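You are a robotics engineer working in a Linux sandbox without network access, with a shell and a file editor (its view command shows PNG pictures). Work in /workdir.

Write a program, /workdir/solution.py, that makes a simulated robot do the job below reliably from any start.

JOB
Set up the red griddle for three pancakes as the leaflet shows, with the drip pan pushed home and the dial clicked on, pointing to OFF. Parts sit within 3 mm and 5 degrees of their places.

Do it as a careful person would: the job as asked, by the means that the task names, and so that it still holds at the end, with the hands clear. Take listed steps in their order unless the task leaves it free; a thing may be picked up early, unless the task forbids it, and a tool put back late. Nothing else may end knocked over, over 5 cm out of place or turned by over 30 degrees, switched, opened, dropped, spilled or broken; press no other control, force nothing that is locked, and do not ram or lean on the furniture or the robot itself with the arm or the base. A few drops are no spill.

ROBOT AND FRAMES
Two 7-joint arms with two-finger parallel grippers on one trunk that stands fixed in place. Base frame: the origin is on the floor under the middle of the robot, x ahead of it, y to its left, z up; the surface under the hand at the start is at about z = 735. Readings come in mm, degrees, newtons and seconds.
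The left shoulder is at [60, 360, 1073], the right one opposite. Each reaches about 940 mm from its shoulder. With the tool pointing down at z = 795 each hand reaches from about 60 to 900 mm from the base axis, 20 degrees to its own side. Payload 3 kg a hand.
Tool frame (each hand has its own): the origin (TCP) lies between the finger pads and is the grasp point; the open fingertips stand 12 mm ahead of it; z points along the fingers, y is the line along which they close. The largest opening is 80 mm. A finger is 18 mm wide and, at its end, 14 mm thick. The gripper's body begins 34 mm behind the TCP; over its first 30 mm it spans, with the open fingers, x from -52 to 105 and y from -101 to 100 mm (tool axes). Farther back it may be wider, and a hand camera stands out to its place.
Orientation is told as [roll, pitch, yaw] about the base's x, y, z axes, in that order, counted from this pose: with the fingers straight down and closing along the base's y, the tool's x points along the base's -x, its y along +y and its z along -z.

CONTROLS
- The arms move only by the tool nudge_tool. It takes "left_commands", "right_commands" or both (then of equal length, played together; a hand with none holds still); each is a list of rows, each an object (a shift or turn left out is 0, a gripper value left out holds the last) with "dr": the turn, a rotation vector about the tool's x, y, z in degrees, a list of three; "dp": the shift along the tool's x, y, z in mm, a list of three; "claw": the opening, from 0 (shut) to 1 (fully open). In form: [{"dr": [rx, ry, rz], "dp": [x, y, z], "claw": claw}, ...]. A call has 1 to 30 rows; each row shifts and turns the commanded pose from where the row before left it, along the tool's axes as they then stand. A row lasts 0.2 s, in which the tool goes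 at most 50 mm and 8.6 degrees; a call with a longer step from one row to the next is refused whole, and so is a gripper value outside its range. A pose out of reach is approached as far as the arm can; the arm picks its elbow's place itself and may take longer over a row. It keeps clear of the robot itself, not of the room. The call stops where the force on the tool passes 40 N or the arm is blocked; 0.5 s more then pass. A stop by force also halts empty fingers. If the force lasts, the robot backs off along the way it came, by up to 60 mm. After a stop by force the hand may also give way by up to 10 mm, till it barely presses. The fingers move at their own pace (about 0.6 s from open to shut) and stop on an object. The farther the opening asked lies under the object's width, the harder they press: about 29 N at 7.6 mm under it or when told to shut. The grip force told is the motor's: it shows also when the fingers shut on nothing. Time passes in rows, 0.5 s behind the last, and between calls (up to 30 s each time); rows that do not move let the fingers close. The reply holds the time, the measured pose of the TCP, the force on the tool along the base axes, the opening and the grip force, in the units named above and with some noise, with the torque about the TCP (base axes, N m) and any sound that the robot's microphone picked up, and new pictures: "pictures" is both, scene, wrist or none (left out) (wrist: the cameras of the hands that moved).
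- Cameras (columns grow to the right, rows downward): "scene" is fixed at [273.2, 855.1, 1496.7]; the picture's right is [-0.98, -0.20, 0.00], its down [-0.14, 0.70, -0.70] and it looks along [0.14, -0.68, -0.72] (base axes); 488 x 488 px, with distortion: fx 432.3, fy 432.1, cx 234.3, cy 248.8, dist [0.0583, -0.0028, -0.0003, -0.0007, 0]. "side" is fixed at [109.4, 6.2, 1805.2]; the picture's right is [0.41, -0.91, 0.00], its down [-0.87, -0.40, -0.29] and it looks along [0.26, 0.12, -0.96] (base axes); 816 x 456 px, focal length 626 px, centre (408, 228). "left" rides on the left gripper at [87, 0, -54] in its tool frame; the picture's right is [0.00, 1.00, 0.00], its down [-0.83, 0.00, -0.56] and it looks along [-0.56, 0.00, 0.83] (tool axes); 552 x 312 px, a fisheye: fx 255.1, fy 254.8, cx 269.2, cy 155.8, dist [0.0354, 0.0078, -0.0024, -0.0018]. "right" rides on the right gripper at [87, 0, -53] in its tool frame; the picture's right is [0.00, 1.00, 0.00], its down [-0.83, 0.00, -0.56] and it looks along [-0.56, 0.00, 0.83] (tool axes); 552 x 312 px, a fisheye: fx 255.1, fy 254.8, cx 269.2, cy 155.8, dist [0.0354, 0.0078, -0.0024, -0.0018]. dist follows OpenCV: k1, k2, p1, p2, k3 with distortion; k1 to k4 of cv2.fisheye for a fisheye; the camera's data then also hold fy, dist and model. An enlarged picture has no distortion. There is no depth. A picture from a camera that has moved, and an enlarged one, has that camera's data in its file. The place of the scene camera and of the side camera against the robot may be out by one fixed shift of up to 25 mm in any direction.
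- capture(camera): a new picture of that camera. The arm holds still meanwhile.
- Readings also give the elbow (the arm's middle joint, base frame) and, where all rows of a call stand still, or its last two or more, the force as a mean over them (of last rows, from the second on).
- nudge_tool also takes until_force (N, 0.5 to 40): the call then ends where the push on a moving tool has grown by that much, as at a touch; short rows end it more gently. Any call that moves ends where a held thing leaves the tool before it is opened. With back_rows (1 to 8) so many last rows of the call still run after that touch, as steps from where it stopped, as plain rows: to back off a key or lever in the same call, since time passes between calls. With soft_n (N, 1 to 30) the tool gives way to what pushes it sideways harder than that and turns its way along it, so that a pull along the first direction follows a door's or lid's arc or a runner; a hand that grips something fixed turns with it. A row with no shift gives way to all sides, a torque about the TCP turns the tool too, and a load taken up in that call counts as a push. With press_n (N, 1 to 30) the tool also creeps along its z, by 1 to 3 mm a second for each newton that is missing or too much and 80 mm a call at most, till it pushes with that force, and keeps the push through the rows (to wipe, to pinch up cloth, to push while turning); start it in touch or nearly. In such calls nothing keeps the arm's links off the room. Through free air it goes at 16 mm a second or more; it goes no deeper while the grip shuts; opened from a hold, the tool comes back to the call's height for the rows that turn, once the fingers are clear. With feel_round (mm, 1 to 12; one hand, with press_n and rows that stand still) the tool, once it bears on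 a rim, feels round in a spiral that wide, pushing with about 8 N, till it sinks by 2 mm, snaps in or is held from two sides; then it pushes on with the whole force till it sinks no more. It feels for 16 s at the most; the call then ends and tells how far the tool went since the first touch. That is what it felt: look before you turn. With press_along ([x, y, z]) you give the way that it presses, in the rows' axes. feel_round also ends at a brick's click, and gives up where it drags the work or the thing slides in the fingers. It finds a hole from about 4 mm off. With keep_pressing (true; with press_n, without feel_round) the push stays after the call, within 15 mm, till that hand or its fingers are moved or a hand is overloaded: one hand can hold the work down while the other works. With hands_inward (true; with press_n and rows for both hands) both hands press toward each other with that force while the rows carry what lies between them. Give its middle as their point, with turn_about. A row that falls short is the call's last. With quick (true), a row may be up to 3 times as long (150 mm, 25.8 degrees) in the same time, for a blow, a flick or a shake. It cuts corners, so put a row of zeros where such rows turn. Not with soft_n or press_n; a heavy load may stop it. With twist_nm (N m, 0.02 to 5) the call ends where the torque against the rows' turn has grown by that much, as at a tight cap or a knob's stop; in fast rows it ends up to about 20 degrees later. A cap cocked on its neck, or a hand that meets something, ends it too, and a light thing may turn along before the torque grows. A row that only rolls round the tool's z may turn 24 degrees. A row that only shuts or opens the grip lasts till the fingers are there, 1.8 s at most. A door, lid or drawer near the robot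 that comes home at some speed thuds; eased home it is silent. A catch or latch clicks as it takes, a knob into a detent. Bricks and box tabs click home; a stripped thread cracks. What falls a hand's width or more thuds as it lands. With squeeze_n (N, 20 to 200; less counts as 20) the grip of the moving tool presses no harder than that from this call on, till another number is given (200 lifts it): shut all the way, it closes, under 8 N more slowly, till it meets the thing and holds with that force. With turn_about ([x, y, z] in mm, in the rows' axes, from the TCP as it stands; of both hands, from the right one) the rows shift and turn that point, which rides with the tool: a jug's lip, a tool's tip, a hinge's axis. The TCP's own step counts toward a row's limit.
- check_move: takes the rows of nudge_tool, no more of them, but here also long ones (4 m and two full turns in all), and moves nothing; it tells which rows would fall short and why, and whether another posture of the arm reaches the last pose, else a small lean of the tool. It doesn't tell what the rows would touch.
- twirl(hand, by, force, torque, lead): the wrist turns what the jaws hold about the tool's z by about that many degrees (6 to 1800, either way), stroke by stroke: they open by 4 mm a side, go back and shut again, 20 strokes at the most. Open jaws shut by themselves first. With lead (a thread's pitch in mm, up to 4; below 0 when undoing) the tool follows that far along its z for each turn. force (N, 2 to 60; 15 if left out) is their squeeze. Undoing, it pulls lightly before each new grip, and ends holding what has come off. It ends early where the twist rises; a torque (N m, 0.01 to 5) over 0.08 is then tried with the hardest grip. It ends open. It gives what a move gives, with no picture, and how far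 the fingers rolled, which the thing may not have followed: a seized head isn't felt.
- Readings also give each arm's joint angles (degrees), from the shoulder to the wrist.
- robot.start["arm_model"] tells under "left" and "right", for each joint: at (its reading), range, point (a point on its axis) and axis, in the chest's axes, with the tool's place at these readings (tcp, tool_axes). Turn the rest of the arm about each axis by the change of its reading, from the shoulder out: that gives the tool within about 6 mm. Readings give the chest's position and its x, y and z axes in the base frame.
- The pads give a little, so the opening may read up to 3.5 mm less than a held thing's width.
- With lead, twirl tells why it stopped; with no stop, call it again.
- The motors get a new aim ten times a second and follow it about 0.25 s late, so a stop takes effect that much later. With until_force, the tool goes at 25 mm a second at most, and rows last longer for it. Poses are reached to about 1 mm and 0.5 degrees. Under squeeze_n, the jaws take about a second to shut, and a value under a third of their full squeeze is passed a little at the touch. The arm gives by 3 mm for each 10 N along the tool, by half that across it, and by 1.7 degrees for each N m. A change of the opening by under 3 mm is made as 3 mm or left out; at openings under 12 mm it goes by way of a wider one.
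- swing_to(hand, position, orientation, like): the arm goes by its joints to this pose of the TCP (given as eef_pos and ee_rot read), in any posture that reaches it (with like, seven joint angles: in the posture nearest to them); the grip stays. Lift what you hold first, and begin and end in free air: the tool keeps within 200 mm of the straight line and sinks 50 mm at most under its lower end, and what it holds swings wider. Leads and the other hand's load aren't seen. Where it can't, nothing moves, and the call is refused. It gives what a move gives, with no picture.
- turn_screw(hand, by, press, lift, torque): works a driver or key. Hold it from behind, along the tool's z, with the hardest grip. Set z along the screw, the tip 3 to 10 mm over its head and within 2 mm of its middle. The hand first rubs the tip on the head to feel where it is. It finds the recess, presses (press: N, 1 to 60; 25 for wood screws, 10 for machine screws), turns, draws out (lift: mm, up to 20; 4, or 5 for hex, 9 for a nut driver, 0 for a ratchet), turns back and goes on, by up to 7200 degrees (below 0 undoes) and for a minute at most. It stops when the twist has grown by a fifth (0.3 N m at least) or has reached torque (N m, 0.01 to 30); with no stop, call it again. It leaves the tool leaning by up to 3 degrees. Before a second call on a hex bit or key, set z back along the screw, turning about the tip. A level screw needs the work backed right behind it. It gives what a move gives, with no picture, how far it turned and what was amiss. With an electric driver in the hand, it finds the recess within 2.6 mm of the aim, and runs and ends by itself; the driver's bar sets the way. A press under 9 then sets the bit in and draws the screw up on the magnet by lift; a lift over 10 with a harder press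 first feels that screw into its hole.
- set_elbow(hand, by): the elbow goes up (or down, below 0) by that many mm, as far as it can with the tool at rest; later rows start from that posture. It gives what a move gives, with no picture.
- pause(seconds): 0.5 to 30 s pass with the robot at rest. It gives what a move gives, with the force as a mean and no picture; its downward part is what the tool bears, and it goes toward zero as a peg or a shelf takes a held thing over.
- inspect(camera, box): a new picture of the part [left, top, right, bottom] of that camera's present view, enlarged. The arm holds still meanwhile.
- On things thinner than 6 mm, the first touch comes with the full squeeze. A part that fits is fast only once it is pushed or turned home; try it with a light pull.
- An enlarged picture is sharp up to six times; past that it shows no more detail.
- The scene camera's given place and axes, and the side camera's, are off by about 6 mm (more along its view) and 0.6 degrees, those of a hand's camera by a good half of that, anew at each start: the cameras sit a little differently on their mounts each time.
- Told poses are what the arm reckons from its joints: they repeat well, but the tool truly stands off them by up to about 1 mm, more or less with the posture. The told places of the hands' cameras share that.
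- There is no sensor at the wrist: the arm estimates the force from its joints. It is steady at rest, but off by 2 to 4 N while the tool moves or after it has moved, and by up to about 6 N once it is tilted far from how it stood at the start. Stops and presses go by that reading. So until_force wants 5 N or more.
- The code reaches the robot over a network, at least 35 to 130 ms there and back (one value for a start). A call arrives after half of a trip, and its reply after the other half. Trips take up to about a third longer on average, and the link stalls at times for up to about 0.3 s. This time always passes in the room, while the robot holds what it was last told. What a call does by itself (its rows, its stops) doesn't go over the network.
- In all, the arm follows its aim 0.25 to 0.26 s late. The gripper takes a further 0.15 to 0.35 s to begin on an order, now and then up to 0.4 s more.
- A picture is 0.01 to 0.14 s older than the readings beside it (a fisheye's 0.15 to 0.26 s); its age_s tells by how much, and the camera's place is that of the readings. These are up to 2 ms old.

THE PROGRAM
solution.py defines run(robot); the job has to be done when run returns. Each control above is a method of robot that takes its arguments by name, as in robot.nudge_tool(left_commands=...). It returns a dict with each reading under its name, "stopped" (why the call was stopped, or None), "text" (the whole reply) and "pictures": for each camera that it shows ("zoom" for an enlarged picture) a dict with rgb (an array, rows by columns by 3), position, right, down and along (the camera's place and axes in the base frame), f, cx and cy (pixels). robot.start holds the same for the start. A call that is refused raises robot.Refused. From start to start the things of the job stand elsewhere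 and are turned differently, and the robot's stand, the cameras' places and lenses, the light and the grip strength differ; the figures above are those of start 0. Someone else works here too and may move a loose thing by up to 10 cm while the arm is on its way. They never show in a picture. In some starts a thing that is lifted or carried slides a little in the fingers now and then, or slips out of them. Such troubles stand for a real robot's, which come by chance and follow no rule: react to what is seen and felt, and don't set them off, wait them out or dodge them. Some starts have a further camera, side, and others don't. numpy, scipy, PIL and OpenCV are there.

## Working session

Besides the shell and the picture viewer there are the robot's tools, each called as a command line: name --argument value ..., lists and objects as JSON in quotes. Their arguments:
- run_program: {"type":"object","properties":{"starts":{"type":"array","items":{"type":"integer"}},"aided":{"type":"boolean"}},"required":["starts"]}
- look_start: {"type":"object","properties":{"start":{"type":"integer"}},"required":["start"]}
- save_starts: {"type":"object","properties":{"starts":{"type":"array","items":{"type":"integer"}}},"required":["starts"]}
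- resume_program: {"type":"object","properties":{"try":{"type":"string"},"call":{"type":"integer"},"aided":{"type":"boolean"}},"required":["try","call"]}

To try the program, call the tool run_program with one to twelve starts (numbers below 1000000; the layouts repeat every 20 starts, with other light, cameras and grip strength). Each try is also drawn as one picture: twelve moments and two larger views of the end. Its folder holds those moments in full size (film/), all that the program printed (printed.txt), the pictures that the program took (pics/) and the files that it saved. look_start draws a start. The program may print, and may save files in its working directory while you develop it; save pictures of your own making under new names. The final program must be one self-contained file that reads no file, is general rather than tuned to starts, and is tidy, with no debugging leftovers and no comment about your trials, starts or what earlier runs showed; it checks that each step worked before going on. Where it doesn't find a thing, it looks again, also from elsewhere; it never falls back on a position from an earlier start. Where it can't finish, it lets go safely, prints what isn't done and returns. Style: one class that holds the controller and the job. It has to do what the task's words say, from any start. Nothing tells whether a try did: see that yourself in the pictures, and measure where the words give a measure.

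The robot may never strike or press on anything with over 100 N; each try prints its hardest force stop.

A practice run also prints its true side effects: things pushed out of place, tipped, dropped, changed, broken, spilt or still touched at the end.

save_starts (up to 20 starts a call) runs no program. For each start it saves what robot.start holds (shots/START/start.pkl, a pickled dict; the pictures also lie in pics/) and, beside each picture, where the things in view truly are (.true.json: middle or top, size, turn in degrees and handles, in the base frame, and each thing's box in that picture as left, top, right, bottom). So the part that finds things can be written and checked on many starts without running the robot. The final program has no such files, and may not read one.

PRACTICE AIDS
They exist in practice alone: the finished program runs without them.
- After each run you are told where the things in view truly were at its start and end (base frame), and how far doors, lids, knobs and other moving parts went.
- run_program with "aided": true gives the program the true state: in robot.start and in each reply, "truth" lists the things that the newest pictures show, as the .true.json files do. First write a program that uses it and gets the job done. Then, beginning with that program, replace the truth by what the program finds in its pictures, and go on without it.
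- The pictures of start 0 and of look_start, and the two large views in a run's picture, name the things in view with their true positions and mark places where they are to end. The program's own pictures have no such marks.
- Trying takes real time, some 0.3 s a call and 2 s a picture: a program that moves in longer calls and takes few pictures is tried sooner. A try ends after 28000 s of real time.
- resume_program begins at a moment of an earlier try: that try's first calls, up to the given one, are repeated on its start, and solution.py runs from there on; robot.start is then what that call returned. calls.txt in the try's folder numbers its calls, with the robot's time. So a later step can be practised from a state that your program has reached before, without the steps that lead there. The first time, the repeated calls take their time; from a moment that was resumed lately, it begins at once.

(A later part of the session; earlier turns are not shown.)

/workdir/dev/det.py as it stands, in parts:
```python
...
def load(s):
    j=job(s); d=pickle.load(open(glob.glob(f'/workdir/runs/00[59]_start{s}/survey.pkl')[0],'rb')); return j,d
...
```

```bash
cd /workdir && for f in t_log.py t_res.py vw.py bias.py det.py ol.py build.py; do echo "=== $f"; cat dev/$f; done; ls runs
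```

```text
=== t_log.py
import pickle,time,traceback,functools
np.set_printoptions(precision=1,suppress=True,linewidth=220)
LOG=open('log.txt','w'); VIEWS=[]
def log(*a): print(*a,file=LOG,flush=True)
def desc(p): return f"({p[0,3]:.1f},{p[1,3]:.1f},{p[2,3]:.1f}) y{heading(p):.1f} t{rotvec(p@turn(z=-heading(p)))[:2]}"
def instrument(j):
    st={'calls':0,'rec':[]}
    def wrapm(name,after=None,before=None):
        f=getattr(j,name)
        def g(*a,**k):
            b=before(*a,**k) if before else None
            r=f(*a,**k)
            if after: after(r,b,*a,**k)
            return r
        setattr(j,name,g)
    def rel(p): return desc(inverse(j.griddle.pose)@p) if j.griddle else desc(p)
    def arm(h): r=j.reading; return f"w{j.width(h)} F{j.force(h)} J{np.round(r[h+'_joint angles']).astype(int).tolist()}"
    def merits(): m=' '.join(f'{x:.2f}' for x in st['rec']); st['rec']=[]; return '['+m+']'
    def on_call(r,b,c,**k):
        st['calls']+=1; h=[l for l in r['text'].splitlines() if l.startswith('heard')]
        if 'left the tool' in str(r.get('stopped')):
            for hh in HANDS:
                if j.held[hh]: log('   SLIP',j.held[hh].kind,'part at',rel(j.tool(hh)@j.held[hh].in_hand))
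        if r.get('stopped') or h: log(f"   ! call {st['calls']} t{r.get('t')} {c} stopped={str(r.get('stopped'))[:150].replace('the force on the tool changed by as much as was asked; the commanded pose now lies on the row','TOUCH')} {h}")
    wrapm('call',on_call)
    def on_pic(v,b,*a,**k):
        v.n=len(VIEWS); VIEWS.append(SimpleNamespace(**dict(vars(v),cache={},things=[(t.kind,t.pose.copy(),t.place) for t in j.things],held=j.held[v.hand] and j.held[v.hand].kind,me=j.mount_error[v.hand].copy(),call=st['calls'],truth=j.reading.get('truth'))))
    wrapm('picture',on_pic)
    wrapm('recognise',lambda r,b,*a,**k: st['rec'].append(r[1]))
    wrapm('solve_mount',lambda r,b,h,*a: log('mount',h,r is not None and desc(r),j.mount_error[h][:3,3],rotvec(j.mount_error[h])))
    def on_detect(r,b,*a):
        st['rec']=[]; log('  detect:',[(t.kind,rel(t.pose)) for t in j.things[b:]],'missing',{k:j.missing(k) for k in KIT if j.missing(k)})
    wrapm('detect',on_detect,lambda *a: len(j.things))
    wrapm('install',before=lambda k,p: log(f"== {k} {p[0,3]:.0f} call {st['calls']} t{j.reading['t']}"))
    wrapm('take',lambda r,b,p: log('  take ->',r,arm(p.hand)),lambda p: log(f"  plan call {st['calls']} {p.hand} cost {p.cost:.1f} at {rel(p.part.pose)} grip {[g is p.grip for g in SHAPES[p.part.kind].grips].index(True)} yaw {j.wrist_yaw(p.hand,p.part.pose@p.spin@p.grip.pose):.0f} spot {p.spot is not None and desc(p.spot)}"))
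    wrapm('confirm',lambda r,b,p,v,*a: log('   confirm',f'v{v.n}',r,merits(),'d',desc(inverse(b)@p.pose),f'z{p.pose[2,3]-TABLE:.1f} lean {lean(p.pose):.1f}'),lambda p,*a: p.pose.copy())
    wrapm('measure_held',lambda r,b,h,v: log('   held',f'v{v.n}',r,merits(),'d',desc(inverse(b)@j.held[h].in_hand)),lambda h,v: j.held[h].in_hand.copy())
    wrapm('measure_griddle',lambda r,b,v: log('   base',f'v{v.n}',r,merits(),'d',desc(inverse(b)@j.griddle.pose),f'z{j.griddle.pose[2,3]-TABLE:.1f}'),lambda *a: j.griddle.pose.copy())
    wrapm('play',lambda r,b,*a: log('   play',merits(),r[:2,3]))
    def off(p,pl): w,a=j.offset(p,pl); return f'off {w} {a:.1f}'
    wrapm('push_in',lambda r,b,h,pl: log('  push ->',r,off(j.held[h],pl),arm(h),f"yaw {j.wrist_yaw(h,j.tool(h)):.0f} strain {j.strain(h,j.tool(h)):.2f}"))
    wrapm('check',lambda r,b,h,p,pl: log('  check ->',r,off(p,pl)))
    wrapm('travel',lambda r,b,h,g,*a: r or log('   ! travel',h,'miss',np.round(j.miss(h,g),1),arm(h),f'strain {j.strain(h,g):.2f}'))
    wrapm('brace',lambda r,b,h: log('  brace',h,rel(j.tool(h)@shift(z=12)@DOWN),arm(h)))
    for n in ('look_for','search_table','put_aside','recover_arm'): wrapm(n,before=lambda *a,n=n: log('  >>',n,'call',st['calls']))
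def run(robot):
    j=GriddleJob(robot); instrument(j)
    try: j.run()
    except Exception: log(traceback.format_exc()); print('CRASH')
    log('end',j.reading['t'],desc(j.griddle.pose)); pickle.dump(VIEWS,open('views.pkl','wb'))
=== t_res.py
import glob
def rebuild(robot,run,view):
    V=pickle.load(open(glob.glob(f'/workdir/runs/{run}*/views.pkl')[0],'rb')); s=int(run.split('start')[1])
    s0=pickle.load(open(f'/workdir/shots/{s%20}/start.pkl','rb'))
    j=GriddleJob(SimpleNamespace(start=s0)); now=dict(robot.start)
    class R:
        start=s0
        def __getattr__(self,k): return getattr(robot,k)
    j.robot=R(); j.reading.update(now)
    for v in V[:view+1]: j.mount_error[v.hand]=v.me
    j.things=[thing(*t) for t in V[view].things]; j.griddle=j.things[0]
    instrument(j); return j
def truth(j,name): return [(t['centre'],t['yaw'],t['tilt']) for t in j.reading.get('truth') or [] if name in t['name']]
def run(robot):
    try: experiment(robot)
    except Exception: log(traceback.format_exc()); print('CRASH')
    pickle.dump(VIEWS,open('views.pkl','wb'))
=== vw.py
import sys; sys.path.insert(0,'/workdir/dev')
from ol import *
def loadrun(r):
    f=glob.glob(f'/workdir/runs/{r}*/views.pkl')[0]; s=int(f.split('start')[1].split('/')[0].split('_')[0]); return job(s),pickle.load(open(f,'rb'))
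def restore(j,v):
    j.mount_error[v.hand]=v.me; j.things=[thing(*t) for t in v.things]; j.griddle=j.things[0] if j.things else None
def overlay(j,v,size=None,kinds=None):
    restore(j,v); im=(255*(v.rgb[...,::-1]/255.)**0.7).astype(np.uint8).copy()
    for n,t in enumerate(j.things):
        if kinds and t.kind not in kinds: continue
        rows=j.edges(v,t.kind,t.pose,j.besides(t))
        if len(rows):
            for u in j.project(v,carry(t.pose,rows[:,:3]))[0]: cv2.circle(im,tuple(np.round(u*16).astype(int).tolist()),14,{'griddle':(255,255,0),'plate':(0,255,0),'ring':(255,0,255),'collar':(0,255,255)}.get(t.kind,(0,0,255)),-1,cv2.LINE_AA,4)
    im=im[::-1,::-1].copy()
    return cv2.resize(im,(size,size),interpolation=cv2.INTER_AREA) if size else im
if __name__=='__main__':
    j,V=loadrun(sys.argv[1]); I=list(map(int,sys.argv[2:])); n=len(I)
    sheet([overlay(j,V[i],None if n<=4 else 400) for i in I],cols=min(n,2) if n<=4 else 3)
=== bias.py
import sys; sys.path.insert(0,'/workdir/dev')
from vw import *
from det import NAMES
import re
def cases(kinds,runs):
    for r in runs:
        j,V=loadrun(r); L=open(glob.glob(f'/workdir/runs/{r}*/log.txt')[0]).read().splitlines(); kind=None
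        for l in L:
            if l.startswith('== '): kind=l.split()[1]
            m=re.match(r'   (confirm|held|base) v(\d+) True',l)
            if m and kind in kinds: yield r,j,V,kind,m[1],int(m[2])
def truth_pose(v,kind,near):
    T=[t for t in v.truth if t['name']==NAMES.get(kind,'red griddle')]
    if not T: return None,None
    T=min(T,key=lambda t:length(np.array(t['centre'])-near))
    return shift(*T['centre'])@turn(z=T['yaw'])@shift(*-(SHAPES[kind].centre if kind!='griddle' else np.array([0,0,29.7]))),T
if __name__=='__main__':
    runs=sys.argv[2].split(',') if len(sys.argv)>2 else ['011_start0','011_start1']+[f'012_start{s}' for s in range(2,10)]
    kinds=sys.argv[1].split(','); R={}
    for r,j,V,kind,what,i in cases(kinds,runs):
        v=V[i]; restore(j,v); k='griddle' if what=='base' else kind
        part=min((t for t in j.things if t.kind==k),key=lambda t:length(centre(t)[:2]-v.tool[:2,3]))
        P,T=truth_pose(v,k,centre(part))
        if P is None or T['tilt']>2 or length((P-part.pose)[:3,3])>8: continue
        if k=='griddle': p,m=j.recognise(k,P,[v],(2,2,.8,.1,.1,.5),j.besides(part))
        else: p,m=j.recognise(k,P,[v],(1.5,1.5,1.5,2,2,2),j.besides(part))
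        at=carry(inverse(P),v.tool[:3,3]) if k=='griddle' else SHAPES[k].centre
        e=(carry(p,at)-carry(P,at)); ax=turn(z=heading(v.tool@DOWN))[:3,:3]
        key=what if what!='confirm' else ('far' if v.tool[2,3]-centre(part)[2]>100 else 'near')
        R.setdefault((kind,key),[]).append([*(e@ax),*(rotvec(p@inverse(P))@ax),m])
    for k,a in sorted(R.items()):
        a=np.array(a); print(k,len(a),'mean',np.median(a,0),'sd',a.std(0))
=== det.py
import sys; sys.path.insert(0,'/workdir/dev')
from ol import *
NAMES={'plate':'griddle plate','ring':'pancake ring','collar':'paper collar','cover':'steam cover','pan':'drip pan','dial':'heat dial'}
def load(s):
    j=job(s); d=pickle.load(open(glob.glob(f'/workdir/runs/00[59]_start{s}/survey.pkl')[0],'rb')); return j,d
if __name__=='__main__':
  for s in map(int,sys.argv[1:]):
    j,d=load(s); g=calib(j,d,False); tg=[t for t in d['seen'] if t['name']=='red griddle'][0]
    print(s,desc(g),tg['centre'],tg['yaw'])
    V=d['sur_left']+d['sur_right']; low=g[:2,3]+(-310,-560); high=g[:2,3]+(220,560)
    E=j.edge_map(V,low,high)
    for kind,n in KIT.items():
        t=time.time(); m=SHAPES[kind]
        rests=[shift(z=z)@turn(z=y) for z in ((1,7) if m.round else (6,)) for y in ([0] if m.round else np.arange(0,360,{'plate':4,'pan':10,'dial':20}[kind]))]
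        if m.round: rests+=[shift(z=6)@turn(z=y)@turn(x=11) for y in range(0,360,45)]
        P=j.proposals(kind,E,low,rests,2*n+4); t1=time.time()-t; o=[]
        for p in P:
            vs=j.best_views(V,kind,p); db=(3,3,3,5,5,4) if kind!='plate' else (3,3,3,2,2,2)
            q,sc=j.search(kind,p,vs,db); q,sh=j.fit(kind,q,vs,2,db)
            c=carry(q,m.bounds[0].mean(0)); e=min([length(c-t['centre']) for t in d['seen'] if t['name']==NAMES[kind]])
            z=carry(q,m.cloud)[:,2].min()-TABLE
            if e<6 or sh>0.35: o.append(f"{'*' if e<6 else ' '}{e:.0f}:{sh:.2f}z{z:.0f}v{len(vs)}"+(f"b{j.brightness(vs,carry(q,m.dark)):.2f}" if len(m.dark) else ''))
        print('  ',kind,' '.join(o))
=== ol.py
import os; os.environ['OMP_NUM_THREADS']='1'; os.environ['OPENBLAS_NUM_THREADS']='1'
import sys,pickle,glob,time; sys.path.insert(0,'/workdir/dev')
import importlib,core
from core import *
np.set_printoptions(precision=2,suppress=True,linewidth=200)
def job(s=0):
    return GriddleJob(SimpleNamespace(start=pickle.load(open(f'/workdir/shots/{s%20}/start.pkl','rb'))))
def desc(p): return f"({p[0,3]:.1f},{p[1,3]:.1f},{p[2,3]:.1f}) yaw {heading(p):.1f} lean {lean(p):.1f}"
def draw(j,view,items,others=(),size=None,gamma=0.8):
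    im=(255*(view.rgb[...,::-1]/255.)**gamma).astype(np.uint8).copy()
    for n,(kind,pose) in enumerate(items):
        rows=j.edges(view,kind,pose,others)
        for u in j.project(view,carry(pose,rows[:,:3]))[0]: cv2.circle(im,tuple(np.round(u*16).astype(int).tolist()),14,[(0,255,0),(255,0,255),(0,255,255),(255,255,0)][n%4],-1,cv2.LINE_AA,4)
    im=im[::-1,::-1].copy()
    return cv2.resize(im,(size,size),interpolation=cv2.INTER_AREA) if size else im
def sheet(ims,out='/tmp/a.png',cols=3):
    ims=list(ims)
    while len(ims)%cols: ims.append(np.zeros_like(ims[0]))
    cv2.imwrite(out,np.vstack([np.hstack(ims[i:i+cols]) for i in range(0,len(ims),cols)]))
def calib(j,d,verbose=True):
    g=j.spot_griddle(d['first'])
    if verbose: print('spot',desc(g))
    for h in HANDS:
        p=j.solve_mount(h,d['cal_'+h],g); q=j.fit('griddle',p,d['cal_'+h],1,LEVEL)[1]; g=p
        if verbose: print(h,desc(p),round(q,2),j.mount_error[h][:3,3],rotvec(j.mount_error[h]))
    return p
def oldview(name):
    p=pickle.load(open(f'/workdir/runs/003_start0/{name}.pkl','rb')); t=shift(*p['tool'][0]); t[:3,:3]=p['tool'][1]
    return SimpleNamespace(hand=p['hand'],tool=t,width=80.,told=GriddleJob.told_camera(p),f=p['f'],centre=np.array([p['cx'],p['cy']]),rgb=p['rgb'],cache={})
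def parfit(j,build,par,fixed,groups,reaches=(2,1.4,1,0.7,0.5),doubt=(5,5,5,5,5,5),cam=0.3,pw=2.0):
    """groups: list of (pose, views[, others]). Fits shape parameters, poses and small per-view camera shifts."""
    keys=[k for k in par if k not in fixed]; views=[(g,v) for g,G in enumerate(groups) for v in G[1]]
    x=np.r_[[par[k] for k in keys],np.zeros(6*len(groups)+3*len(views))]; x0=x.copy(); nk=len(keys)
    def state(x):
        core.SHAPES['tmp']=build(SimpleNamespace(**dict(par,**dict(zip(keys,x)))))
        P=[displaced(G[0],x[nk+6*g:][:6],G[0][:3,3]) for g,G in enumerate(groups)]
        return [shift(*x[nk+6*len(groups)+3*i:][:3])@P[g] for i,(g,v) in enumerate(views)],P
    def allrows(v,p):
        m=core.SHAPES['tmp']; eye=carry(inverse(p),j.camera(v)[:3,3]); rows=[m.edges]
        for radius,low,high,darker in m.outlines:
            for s in(-1,1):
                a=np.arctan2(eye[1],eye[0])+s*np.arccos(min(1,radius/length(eye[:2]))); o=np.array([np.cos(a),np.sin(a),0])
                r=line(radius*o+low*UP,radius*o+high*UP,darker*o,step=(high-low)/9.5)
                if length(eye[:2])<1.3*radius: r[:,10:]=-eye
                rows.append(r)
        return np.vstack(rows),eye
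    for reach in reaches:
        M=[]
        for (g,v),p in zip(views,state(x)[0]):
            rows,eye=allrows(v,p); ok=(((eye-rows[:,:3])*rows[:,10:]).sum(1)>=0)&j.in_sight(v,carry(p,rows[:,:3]),[('tmp',p),*(groups[g][2] if len(groups[g])>2 else ())])
            M.append((ok,*j.match(v,rows[ok],p,reach)))
        def res(x):
            o=[]
            for (g,v),p,(ok,goal,n,st) in zip(views,state(x)[0],M):
                u,sc=j.project(v,carry(p,allrows(v,p)[0][ok,:3])); o.append(((u-goal)*n).sum(1)*sc*np.sqrt(st)/max(0.15,0.3*reach))
            e=x[nk:]
            return np.concatenate(o+[(x-x0)[:nk]/pw,(e[:6*len(groups)].reshape(-1,6)/doubt).ravel()*2,e[6*len(groups):]/cam*2])
        x=least_squares(res,x,loss='cauchy',max_nfev=8).x
    PV,P=state(x)
    print({k:round(float(v),2) for k,v in zip(keys,x)},[desc(p) for p in P])
    return [draw(j,v,[('tmp',p)],gamma=0.7) for (g,v),p in zip(views,PV)],PV
=== build.py
import glob,sys
s=''.join(open(f).read() for f in sorted(glob.glob('/workdir/src/*.py')))
open('/workdir/dev/core.py','w').write(s)
for t in sys.argv[1:]: s+='\n\n'+open(t).read()
open('/workdir/solution.py','w').write(s)
002_start0
003_start0
004_start0
005_start0
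005_start1
005_start2
005_start3
006_start0
007_start0
008_start0
009_start24
009_start25
009_start26
009_start27
009_start28
009_start29
009_start30
009_start33
010_start0
011_start0
011_start1
012_start2
012_start3
012_start4
012_start5
012_start6
012_start7
012_start8
012_start9
013_start8
```

View /workdir/start0/pics/000_side.png

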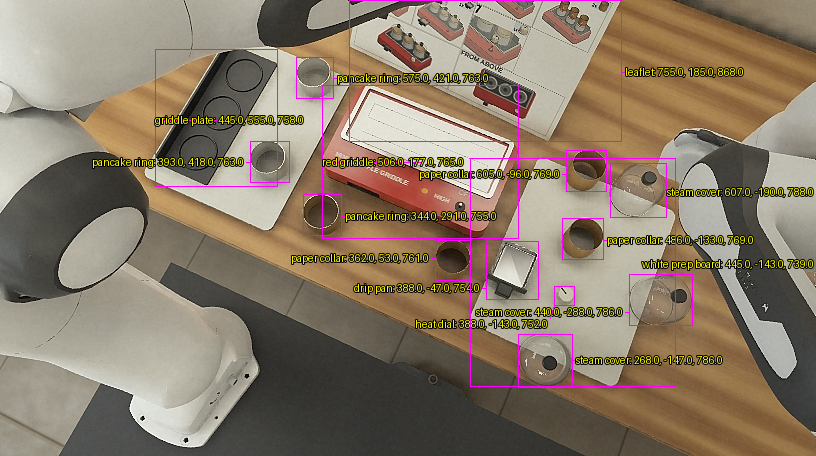

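```bash
cd /workdir && cat dev/t_x.py; cat runs/013_start8/log.txt | cut -c1-330; echo; sed -n '/== pan/,$p' runs/012_start2/log.txt | cut -c1-220 | head -70; sed -n '/^WAYS/,/^}/p' src_v1/10_shapes.py
```

```text
def experiment(robot):
    j=rebuild(robot,'012_start8',98); part=[t for t in j.things if t.kind=='dial'][0]
    plan=j.plan(part,SHAFT); h=plan.hand
    t=time.time(); r=j.robot.check_move(right_commands=[{'dp':[0,0,-100]},{'dp':[300,0,0],'dr':[0,0,100]},{'dp':[900,0,0]}]); log(time.time()-t,{k:v for k,v in r.items() if k!='pictures'})
    r=j.robot.check_move(right_commands=[{'dp':[0,0,-100]}]); log({k:v for k,v in r.items() if k!='pictures'})
    j.take(plan); seat=j.line_up(h,SHAFT)
    def z(): return (inverse(j.griddle.pose@SHAFT)@j.tool(h)@part.in_hand)[:3,3]
    for dx,dy in [(0,-1),(0,0),(0,-2),(1,-1),(-1,-1),(0,1.5),(2.5,-1),(0,-4)]:
        j.carry_to(h,j.griddle.pose@shift(dx,dy,17)@SHAFT,step=8,rest=2)
        j.carry_to(h,j.griddle.pose@shift(dx,dy,3)@SHAFT,step=2,until_force=5)
        log((dx,dy),'touch',bool(j.stopped),z(),j.force(h))
        if z()[2]>10:
            t=j.reading['t']; r=j.call('nudge_tool',**{h+'_commands':[{},{}]},press_n=8,feel_round=4,press_along=(-UP@j.tool(h)[:3,:3]).tolist())
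            log('  feel',round(j.reading['t']-t,1),z(),j.force(h),[l for l in r['text'].splitlines() if not l.startswith(('left','right','chest','t:'))])
        j.measure_held(h,j.look_at(h,part)); log('  truth',truth(j,'dial'))
        j.move(h,shift(z=17-z()[2])@j.tool(h),step=4)
        j.measure_held(h,j.look_at(h,part))
1.788144588470459 {'stopped': None, 'text': "right hand would fall short: row 2, 3 (row 2: the arm would meet the robot's body; short by 217.0 mm and 73.0 degrees; no clear posture reaches the last pose from here)", 'right hand would fall short': "row 2, 3 (row 2: the arm would meet the robot's body; short by 217.0 mm and 73.0 d
{'stopped': None, 'text': 'every row is in reach', 'every row is in reach': '', 'truth': [{'name': 'red griddle', 'centre': [508.0, 224.0, 765.0], 'size': [310.0, 177.0, 60.0], 'yaw': -90.0, 'tilt': 0, 'foot_top_z': [735.0, 794.0]}, {'name': 'griddle plate', 'centre': [540.0, 224.0, 796.0], 'size': [270.0, 100.0, 30.0], 'yaw': -
  plan call 0 right cost 2.4 at (109.2,-165.1,5.2) y-0.1 t[0.2 0. ] grip 19 yaw -1 spot False
   confirm v0 True [1.28 1.23] d (0.7,-1.5,-3.1) y-2.3 t[-0.2 -0. ] z3.0 lean 0.0
   confirm v1 True [1.30 1.33] d (0.3,-0.3,-1.3) y-2.7 t[0. 0.] z1.8 lean 0.0
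  take -> True w27.1 F[0.1 0.2 0.4] J[87, 37, -23, 127, 15, 16, 60]
   held v2 True [1.05] d (0.7,-0.4,0.1) y-3.9 t[-0.2  0.4]
   base v3 True [0.83] d (0.3,-0.2,0.3) y0.1 t[0. 0.] z1.3
   ! call 12 t460.1 nudge_tool stopped=stopped in row 8 (right hand): TOUCH's line, as far along as t []
(0, -1) touch True [ 0.2 -0.8  5.4] [-0.6 -0.9  0.2]
   held v4 True [1.22] d (-0.5,-0.3,0.1) y-0.8 t[0.4 0.1]
  truth [([449.0, 124.0, 797.0], -91.0, 1)]
   held v5 True [1.13] d (0.1,0.3,-0.2) y-0.6 t[1.2 0.2]
(0, 0) touch False [-0.3 -0.1  3.5] [-1.2  1.4  2.8]
   held v6 True [1.23] d (0.3,-0.7,0.6) y-0.7 t[-0.9 -0.2]
  truth [([450.0, 124.0, 795.0], -90.0, 1)]
   held v7 True [1.16] d (-0.2,-0.2,-0.0) y0.3 t[-0.2  0.9]
(0, -2) touch False [-0.1 -1.7  3.1] [-1.   0.3  1.9]
   held v8 True [1.28] d (-0.1,0.2,0.2) y-0.0 t[2.2 0.2]
  truth [([449.0, 124.0, 794.0], -90.0, 2)]
   held v9 True [1.15] d (-0.1,0.0,-0.3) y-0.1 t[0.2 0.1]
   ! call 27 t475.0 nudge_tool stopped=stopped in row 6 (right hand): TOUCH's line, as far along as t []
(1, -1) touch True [ 0.3 -0.9 11.3] [ 0.7 -0.4 -0.1]
   ! call 28 t481.7 nudge_tool stopped=stopped in row 2 (right hand): it sank and bears again, or is held from two sides; the commanded pose is now the measured one []
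  feel 6.7 [ 0.1 -1.1  2.8] [-0.5  0.7  0. ] ['the right tool went since the first touch: [-0.3, -0.2, 0.1]', 'stopped in row 2 (right hand): it sank and bears again, or is held from two sides; the commanded pose is now the measured one']
   held v10 True [1.22] d (-0.2,0.2,0.3) y-0.3 t[0.6 0.1]
  truth [([449.0, 124.0, 794.0], -90.0, 0)]
   held v11 True [1.19] d (0.4,-0.2,-0.1) y-0.1 t[0.3 0. ]
(-1, -1) touch False [-0.5 -1.4  3.2] [ 0.4 -1.8  0.2]
   held v12 True [1.21] d (-0.4,0.1,0.1) y0.2 t[ 0.1 -0. ]
  truth [([449.0, 125.0, 794.0], -90.0, 1)]
   held v13 True [1.17] d (0.1,0.1,-0.2) y0.3 t[-0.2  0.2]
   ! call 38 t491.6 nudge_tool stopped=stopped in row 4 (right hand): TOUCH's line, as far along as t []
(0, 1.5) touch True [-0.   1.6 13. ] [-0.4 -0.7  0.8]
   ! call 39 t497.2 nudge_tool stopped=stopped in row 2 (right hand): it sank and bears again, or is held from two sides; the commanded pose is now the measured one []
  feel 5.6 [-0.4  0.7  7.5] [ 0.2 -0.7  1.1] ['the right tool went since the first touch: [-1.0, 0.1, -5.0]', 'stopped in row 2 (right hand): it sank and bears again, or is held from two sides; the commanded pose is now the measured one']
   held v14 True [0.69 0.77] d (1.7,-5.9,3.4) y-18.3 t[-14.2  -5.3]
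  truth [([451.0, 124.0, 798.0], -91.0, 14)]
   held v15 True [0.71 0.75] d (-2.8,3.6,-1.6) y-11.8 t[0.8 4.9]
(2.5, -1) touch False [ 1.5 -1.2  3.4] [-1.3  3.3  1.7]
   held v16 False [0.37 0.41 0.34] d (0.0,0.0,0.0) y0.0 t[0. 0.]
  truth [([449.0, 124.0, 794.0], -61.0, 0)]
   held v17 False [0.40 0.37 0.41] d (0.0,0.0,0.0) y0.0 t[0. 0.]
   ! call 49 t508.4 nudge_tool stopped=stopped in row 5 (right hand): TOUCH's line, as far along as t []
(0, -4) touch True [-0.  -3.8 13.3] [-0.9 -2.   0.3]
   ! call 50 t513.2 nudge_tool stopped=stopped in row 2 (right hand): it sank and bears again, or is held from two sides; the commanded pose is now the measured one []
  feel 4.8 [ 1.5 -1.9  3.6] [ 0.7 -1.5  3. ] ['the right tool went since the first touch: [1.7, -2.4, -9.8]', 'stopped in row 2 (right hand): it sank and bears again, or is held from two sides; the commanded pose is now the measured one']
   held v18 False [0.40 0.42 0.40] d (0.0,0.0,0.0) y0.0 t[0. 0.]
  truth [([449.0, 124.0, 794.0], -63.0, 2)]
   held v19 False [0.33 0.39 0.57] d (0.0,0.0,0.0) y0.0 t[0. 0.]

== pan -70 call 226 t395.7
  plan call 226 left cost 2.0 at (227.4,-101.0,7.4) y1.1 t[-0.2 -0.5] grip 0 yaw -0 spot False
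   confirm v89 True [1.26 1.26] d (-0.3,0.3,-0.5) y0.8 t[0.2 0.5] z6.7 lean 0.1
   confirm v90 True [1.13 1.10] d (0.5,-0.2,0.6) y0.2 t[0.1 0. ] z7.4 lean 0.1
  take -> True w25.5 F[ 0.6  0.8 -1. ] J[34, 32, 8, 129, -12, 20, 52]
   ! call 236 t424.9 nudge_tool stopped=stopped in row 7 (right hand): TOUCH's line, as far along as t []
  brace right (70.8,-73.4,55.4) y-135.0 t[19.4 33. ] w0.0 F[-3.4 -2.4 26.9] J[78, 48, -27, 102, 113, 16, -176]
   held v91 True [0.97] d (1.3,-0.7,0.1) y0.1 t[-0.1 -0.3]
   base v92 True [1.05] d (-0.4,-0.6,-0.1) y0.6 t[0. 0.] z-0.2
   held v93 True [0.86] d (0.2,-0.2,0.1) y0.3 t[-0. -0.]
  push -> True off [ 0.1 -0.5 -1.4] 0.8 w25.5 F[-21.   -0.7   2.3] J[4, 23, 2, 146, -6, 11, 11] yaw -1 strain 0.00
   ! call 246 t444.9 nudge_tool stopped=stopped in row 2 (left hand): the arm was blocked (arm near the other arm); the commanded pose is now the measured one []
   ! call 247 t445.6 nudge_tool stopped=stopped in row 1 (left hand): the arm was blocked (arm near the other arm); the commanded pose is now the measured one []
   confirm v94 True [0.84 0.90] d (-0.2,1.0,1.4) y-0.1 t[0.7 0.1] z9.7 lean 0.0
  check -> True off [-0.1  0.4 -0.1] 0.2
== dial 100 call 248 t445.6
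  plan call 248 right cost 7.8 at (194.4,19.3,9.3) y-154.2 t[ 0.9 -2.6] grip 63 yaw 70 spot (110.0,-165.0,0.0) y-70.0 t[0. 0.]
   confirm v95 True [1.30 1.32] d (0.3,0.9,1.4) y-6.0 t[-0.3 -2.7] z10.5 lean 0.0
   confirm v96 True [1.30 1.30] d (-0.6,0.4,-0.1) y-0.7 t[-0. -0.] z10.4 lean 0.0
  take -> True w26.5 F[-0.1  1.5 -0.1] J[75, 63, -48, 92, 56, 52, -57]
  >> put_aside call 255
   SLIP dial part at (194.9,17.9,98.9) y-160.9 t[-0.  -0.1]
   ! call 256 t466.2 nudge_tool stopped=stopped in row 6 (right hand): the held thing left the tool; the commanded pose is now the measured one []
   ! travel right miss [215.   90.9] w0.0 F[-0.6  0.9 -0.8] J[79, 54, -54, 94, 51, 58, -55] strain 0.00
  >> look_for call 258
  detect: [('dial', '(193.5,18.7,8.4) y-154.7 t[ 1.4 -0.9]')] missing {}
  plan call 264 right cost 7.6 at (193.5,18.7,8.4) y-154.7 t[ 1.4 -0.9] grip 63 yaw 70 spot (110.0,-165.0,0.0) y-70.0 t[0. 0.]
   confirm v100 True [1.31 1.30] d (-0.3,1.4,2.1) y-6.2 t[ 0.9 -1.3] z10.2 lean 0.1
   confirm v101 True [1.28 1.28] d (-0.4,0.4,-0.0) y-0.5 t[-0. -0.] z10.2 lean 0.0
  take -> True w26.9 F[-0.1  1.5  1.8] J[73, 61, -44, 92, 52, 50, -55]
  >> put_aside call 270
   held v102 True [1.32] d (-0.5,0.5,-0.3) y0.8 t[-0.8 -0.6]
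   ! call 273 t502.9 nudge_tool stopped=stopped in row 10 (right hand): TOUCH's line, as far along as  []
  plan call 275 left cost 2.7 at (109.7,-164.4,2.5) y-70.1 t[0.2 0.1] grip 26 yaw -41 spot False
   confirm v103 True [1.38 1.38] d (1.7,-3.8,-0.9) y0.3 t[ 0.1 -0.3] z1.3 lean 0.0
   confirm v104 True [1.36 1.33] d (0.2,-1.0,-0.5) y-0.5 t[0. 0.] z0.8 lean 0.0
  take -> True w27.5 F[-0.4 -0.2 -0.5] J[16, 30, 19, 154, 17, -21, -27]
   held v105 True [1.05] d (0.2,-0.4,0.7) y0.1 t[-0.   0.3]
   base v106 True [0.94] d (0.6,-1.1,0.4) y0.2 t[0. 0.] z0.2
   ! call 287 t533.4 nudge_tool stopped=stopped in row 13 (left hand): TOUCH's line, as far along as t []
   held v107 True [0.81] d (0.4,-1.7,-0.2) y0.3 t[-8.8 -1.1]
  push -> False off [ 1.  -2.2  6.5] 8.6 w27.5 F[-2.6 -0.5  1.1] J[79, 35, -44, 136, 30, 13, 43] yaw 30 strain 0.00
   held v108 False [0.56 0.51 0.32] d (0.0,0.0,0.0) y0.0 t[0. 0.]
  >> put_aside call 292
   held v110 True [0.87] d (0.4,-0.3,0.4) y-1.0 t[-3.4 -4.7]
   ! call 295 t542.5 nudge_tool stopped=stopped in row 10 (left hand): TOUCH's line, as far along as t []
  plan call 297 left cost 2.0 at (110.0,-164.5,1.1) y-0.0 t[-0.1  0.1] grip 19 yaw -1 spot False
   confirm v111 True [1.35 1.35] d (-1.3,0.9,0.4) y0.3 t[ 0.1 -0.1] z1.7 lean 0.0
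   confirm v112 True [1.38 1.38] d (-0.0,-0.5,-0.6) y-0.1 t[-0. -0.] z1.1 lean 0.0
  take -> True w27.5 F[-0.3  0.8 -1.4] J[63, 29, -16, 145, 58, 1, -10]
   held v113 True [1.12] d (-0.1,-1.7,-5.0) y0.1 t[0.9 3. ]
   base v114 True [0.96] d (-0.5,-0.3,-0.3) y-0.1 t[0. 0.] z-0.1
   ! call 308 t563.9 nudge_tool stopped=stopped in row 14 (left hand): TOUCH's line, as far along as t []
   held v115 False [0.03 0.47 0.11] d (0.0,0.0,0.0) y0.0 t[0. 0.]
  push -> False off [-0.1  5.8  7.2] 1.1 w25.8 F[-0.4 -1.   0.3] J[65, 29, -33, 134, 48, 16, -9] yaw -0 strain 0.00
   held v116 False [0.29 0.43 0.43] d (0.0,0.0,0.0) y0.0 t[0. 0.]
  >> put_aside call 313
   held v118 True [-0.00 0.30 0.92] d (3.4,5.7,2.3) y-13.1 t[-24.3 -10.9]
   ! call 316 t573.4 nudge_tool stopped=stopped in row 12 (left hand): TOUCH's line, as far along as t []
  plan call 318 left cost 2.0 at (110.6,-165.1,8.5) y-0.2 t[-0.1 -0. ] grip 19 yaw -1 spot False
   confirm v119 True [1.17 1.15] d (-0.5,-6.4,-5.7) y3.3 t[0.1 0. ] z2.6 lean 0.0
   confirm v120 True [1.23 1.23] d (-0.2,-0.4,-1.4) y1.8 t[0. 0.] z1.2 lean 0.0
  take -> True w27.5 F[-0.9 -1.6 -0.3] J[88, 36, -37, 142, 80, 12, -17]
   held v121 True [1.09] d (0.7,-0.6,0.2) y4.0 t[0.  0.6]
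   base v122 True [0.91] d (0.1,-0.1,0.3) y-0.1 t[0. 0.] z0.1
   ! call 329 t594.2 nudge_tool stopped=stopped in row 14 (left hand): TOUCH's line, as far along as t ['heard: snap']
   held v123 True [1.18] d (0.3,-0.5,-0.2) y2.8 t[0.6 0.2]
  push -> True off [ 0.2 -1.5  2.1] 2.8 w27.2 F[-4.  -0.8  3.1] J[78, 36, -45, 132, 60, 22, -19] yaw -5 strain 0.00
   confirm v124 True [1.37 1.37] d (0.2,0.8,0.2) y1.3 t[-0.4 -0.3] z49.9 lean 0.0
  check -> True off [ 0.4 -0.6  2.3] 4.1
WAYS = {kind: SimpleNamespace(base=base, route=np.array(route, float), force=force, past=past) for kind, base, route, force, past in (
    ("plate", None, [(0, 0, 16)], 7, 1.5),
    ("ring", "plate", [(0, 0, 14)], 6, 1.5),
    ("collar", "ring", [(0, 0, 48)], 6, -0.5),
    ("cover", None, [(0, 0, 60)], 6, 1.0),
    ("pan", None, [(0, -45, 70), (0, -80, 70), (0, -80, 0)], 33, 7.0),
    ("dial", None, [(0, 0, 22)], 30, 11.0))}

# The fingertips of the free hand while it holds the griddle down, clear of the covers, the controls and the other hand.
BRACES = {"left": shift(-149, 40, 46) @ turn(y=-45) @ turn(z=135) @ DOWN,
          "right": shift(70, -74, 46) @ turn(z=-30) @ turn(y=38) @ turn(z=255) @ DOWN}
```

```bash
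cd /workdir && python3 - <<'E'
import json,glob
for s in range(20):
    T={}
    for f in glob.glob(f'shots/{s}/pics/*.true.json'):
        d=json.load(open(f))
        d=d if isinstance(d,list) else d.get('things',d)
        for t in d: T[(t['name'],tuple(t.get('centre',t.get('middle',[0]))))]=t
    g=[t for t in T.values() if t['name']=='red griddle']
    o=[(t['name'],[round(x) for x in t['centre'][:2]]) for t in T.values() if t['name'] in('drip pan','heat dial','griddle plate')]
    print(s,[( [round(x) for x in t['centre'][:2]],round(t['yaw'])) for t in g],o)
E
```

```text
0 [([506, 177], -89)] [('griddle plate', [445, 555]), ('drip pan', [388, -47]), ('heat dial', [388, -143])]
1 [([551, 225], -90)] [('griddle plate', [603, 634]), ('drip pan', [369, 70]), ('heat dial', [457, 24])]
2 [([594, 228], -91)] [('griddle plate', [645, 647]), ('drip pan', [488, 3]), ('heat dial', [610, 34])]
3 [([518, 165], -95)] [('griddle plate', [545, 598]), ('drip pan', [329, -62]), ('heat dial', [515, -47])]
4 [([562, 135], -90)] [('griddle plate', [599, 583]), ('drip pan', [375, -38]), ('heat dial', [584, -94])]
5 [([556, 232], -91)] [('griddle plate', [438, 656]), ('drip pan', [401, 51]), ('heat dial', [478, 23])]
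6 [([491, 170], -88)] [('griddle plate', [502, 569]), ('drip pan', [331, -15]), ('heat dial', [410, -32])]
7 [([504, 282], -95)] [('griddle plate', [489, 676]), ('drip pan', [388, 53]), ('heat dial', [321, 151])]
8 [([508, 224], -90)] [('griddle plate', [445, 655]), ('drip pan', [325, 109]), ('heat dial', [442, -8])]
9 [([529, 163], -90)] [('griddle plate', [430, 583]), ('drip pan', [325, 51]), ('heat dial', [404, -49])]
10 [([587, 123], -95)] [('griddle plate', [553, 555]), ('drip pan', [432, -83]), ('heat dial', [621, -91])]
11 [([500, 175], -90)] [('griddle plate', [489, 595]), ('drip pan', [388, -47]), ('heat dial', [525, -24])]
12 [([513, 169], -89)] [('griddle plate', [505, 585]), ('drip pan', [388, -47]), ('heat dial', [521, -90])]
13 [([611, 81], -83)] [('griddle plate', [472, 510]), ('drip pan', [430, -140]), ('heat dial', [556, -138])]
14 [([507, 173], -87)] [('griddle plate', [537, 577]), ('drip pan', [396, -44]), ('heat dial', [523, -47])]
15 [([568, 234], -85)] [('griddle plate', [495, 605]), ('drip pan', [438, 3]), ('heat dial', [561, -73])]
16 [([551, 175], -90)] [('griddle plate', [458, 589]), ('drip pan', [374, 25]), ('heat dial', [585, -15])]
17 [([515, 119], -85)] [('griddle plate', [445, 505]), ('drip pan', [388, -97]), ('heat dial', [349, -4])]
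18 [([581, 126], -91)] [('griddle plate', [502, 506]), ('drip pan', [375, -77]), ('heat dial', [558, -75])]
19 [([513, 222], -91)] [('griddle plate', [413, 664]), ('drip pan', [327, 78]), ('heat dial', [497, 17])]
```

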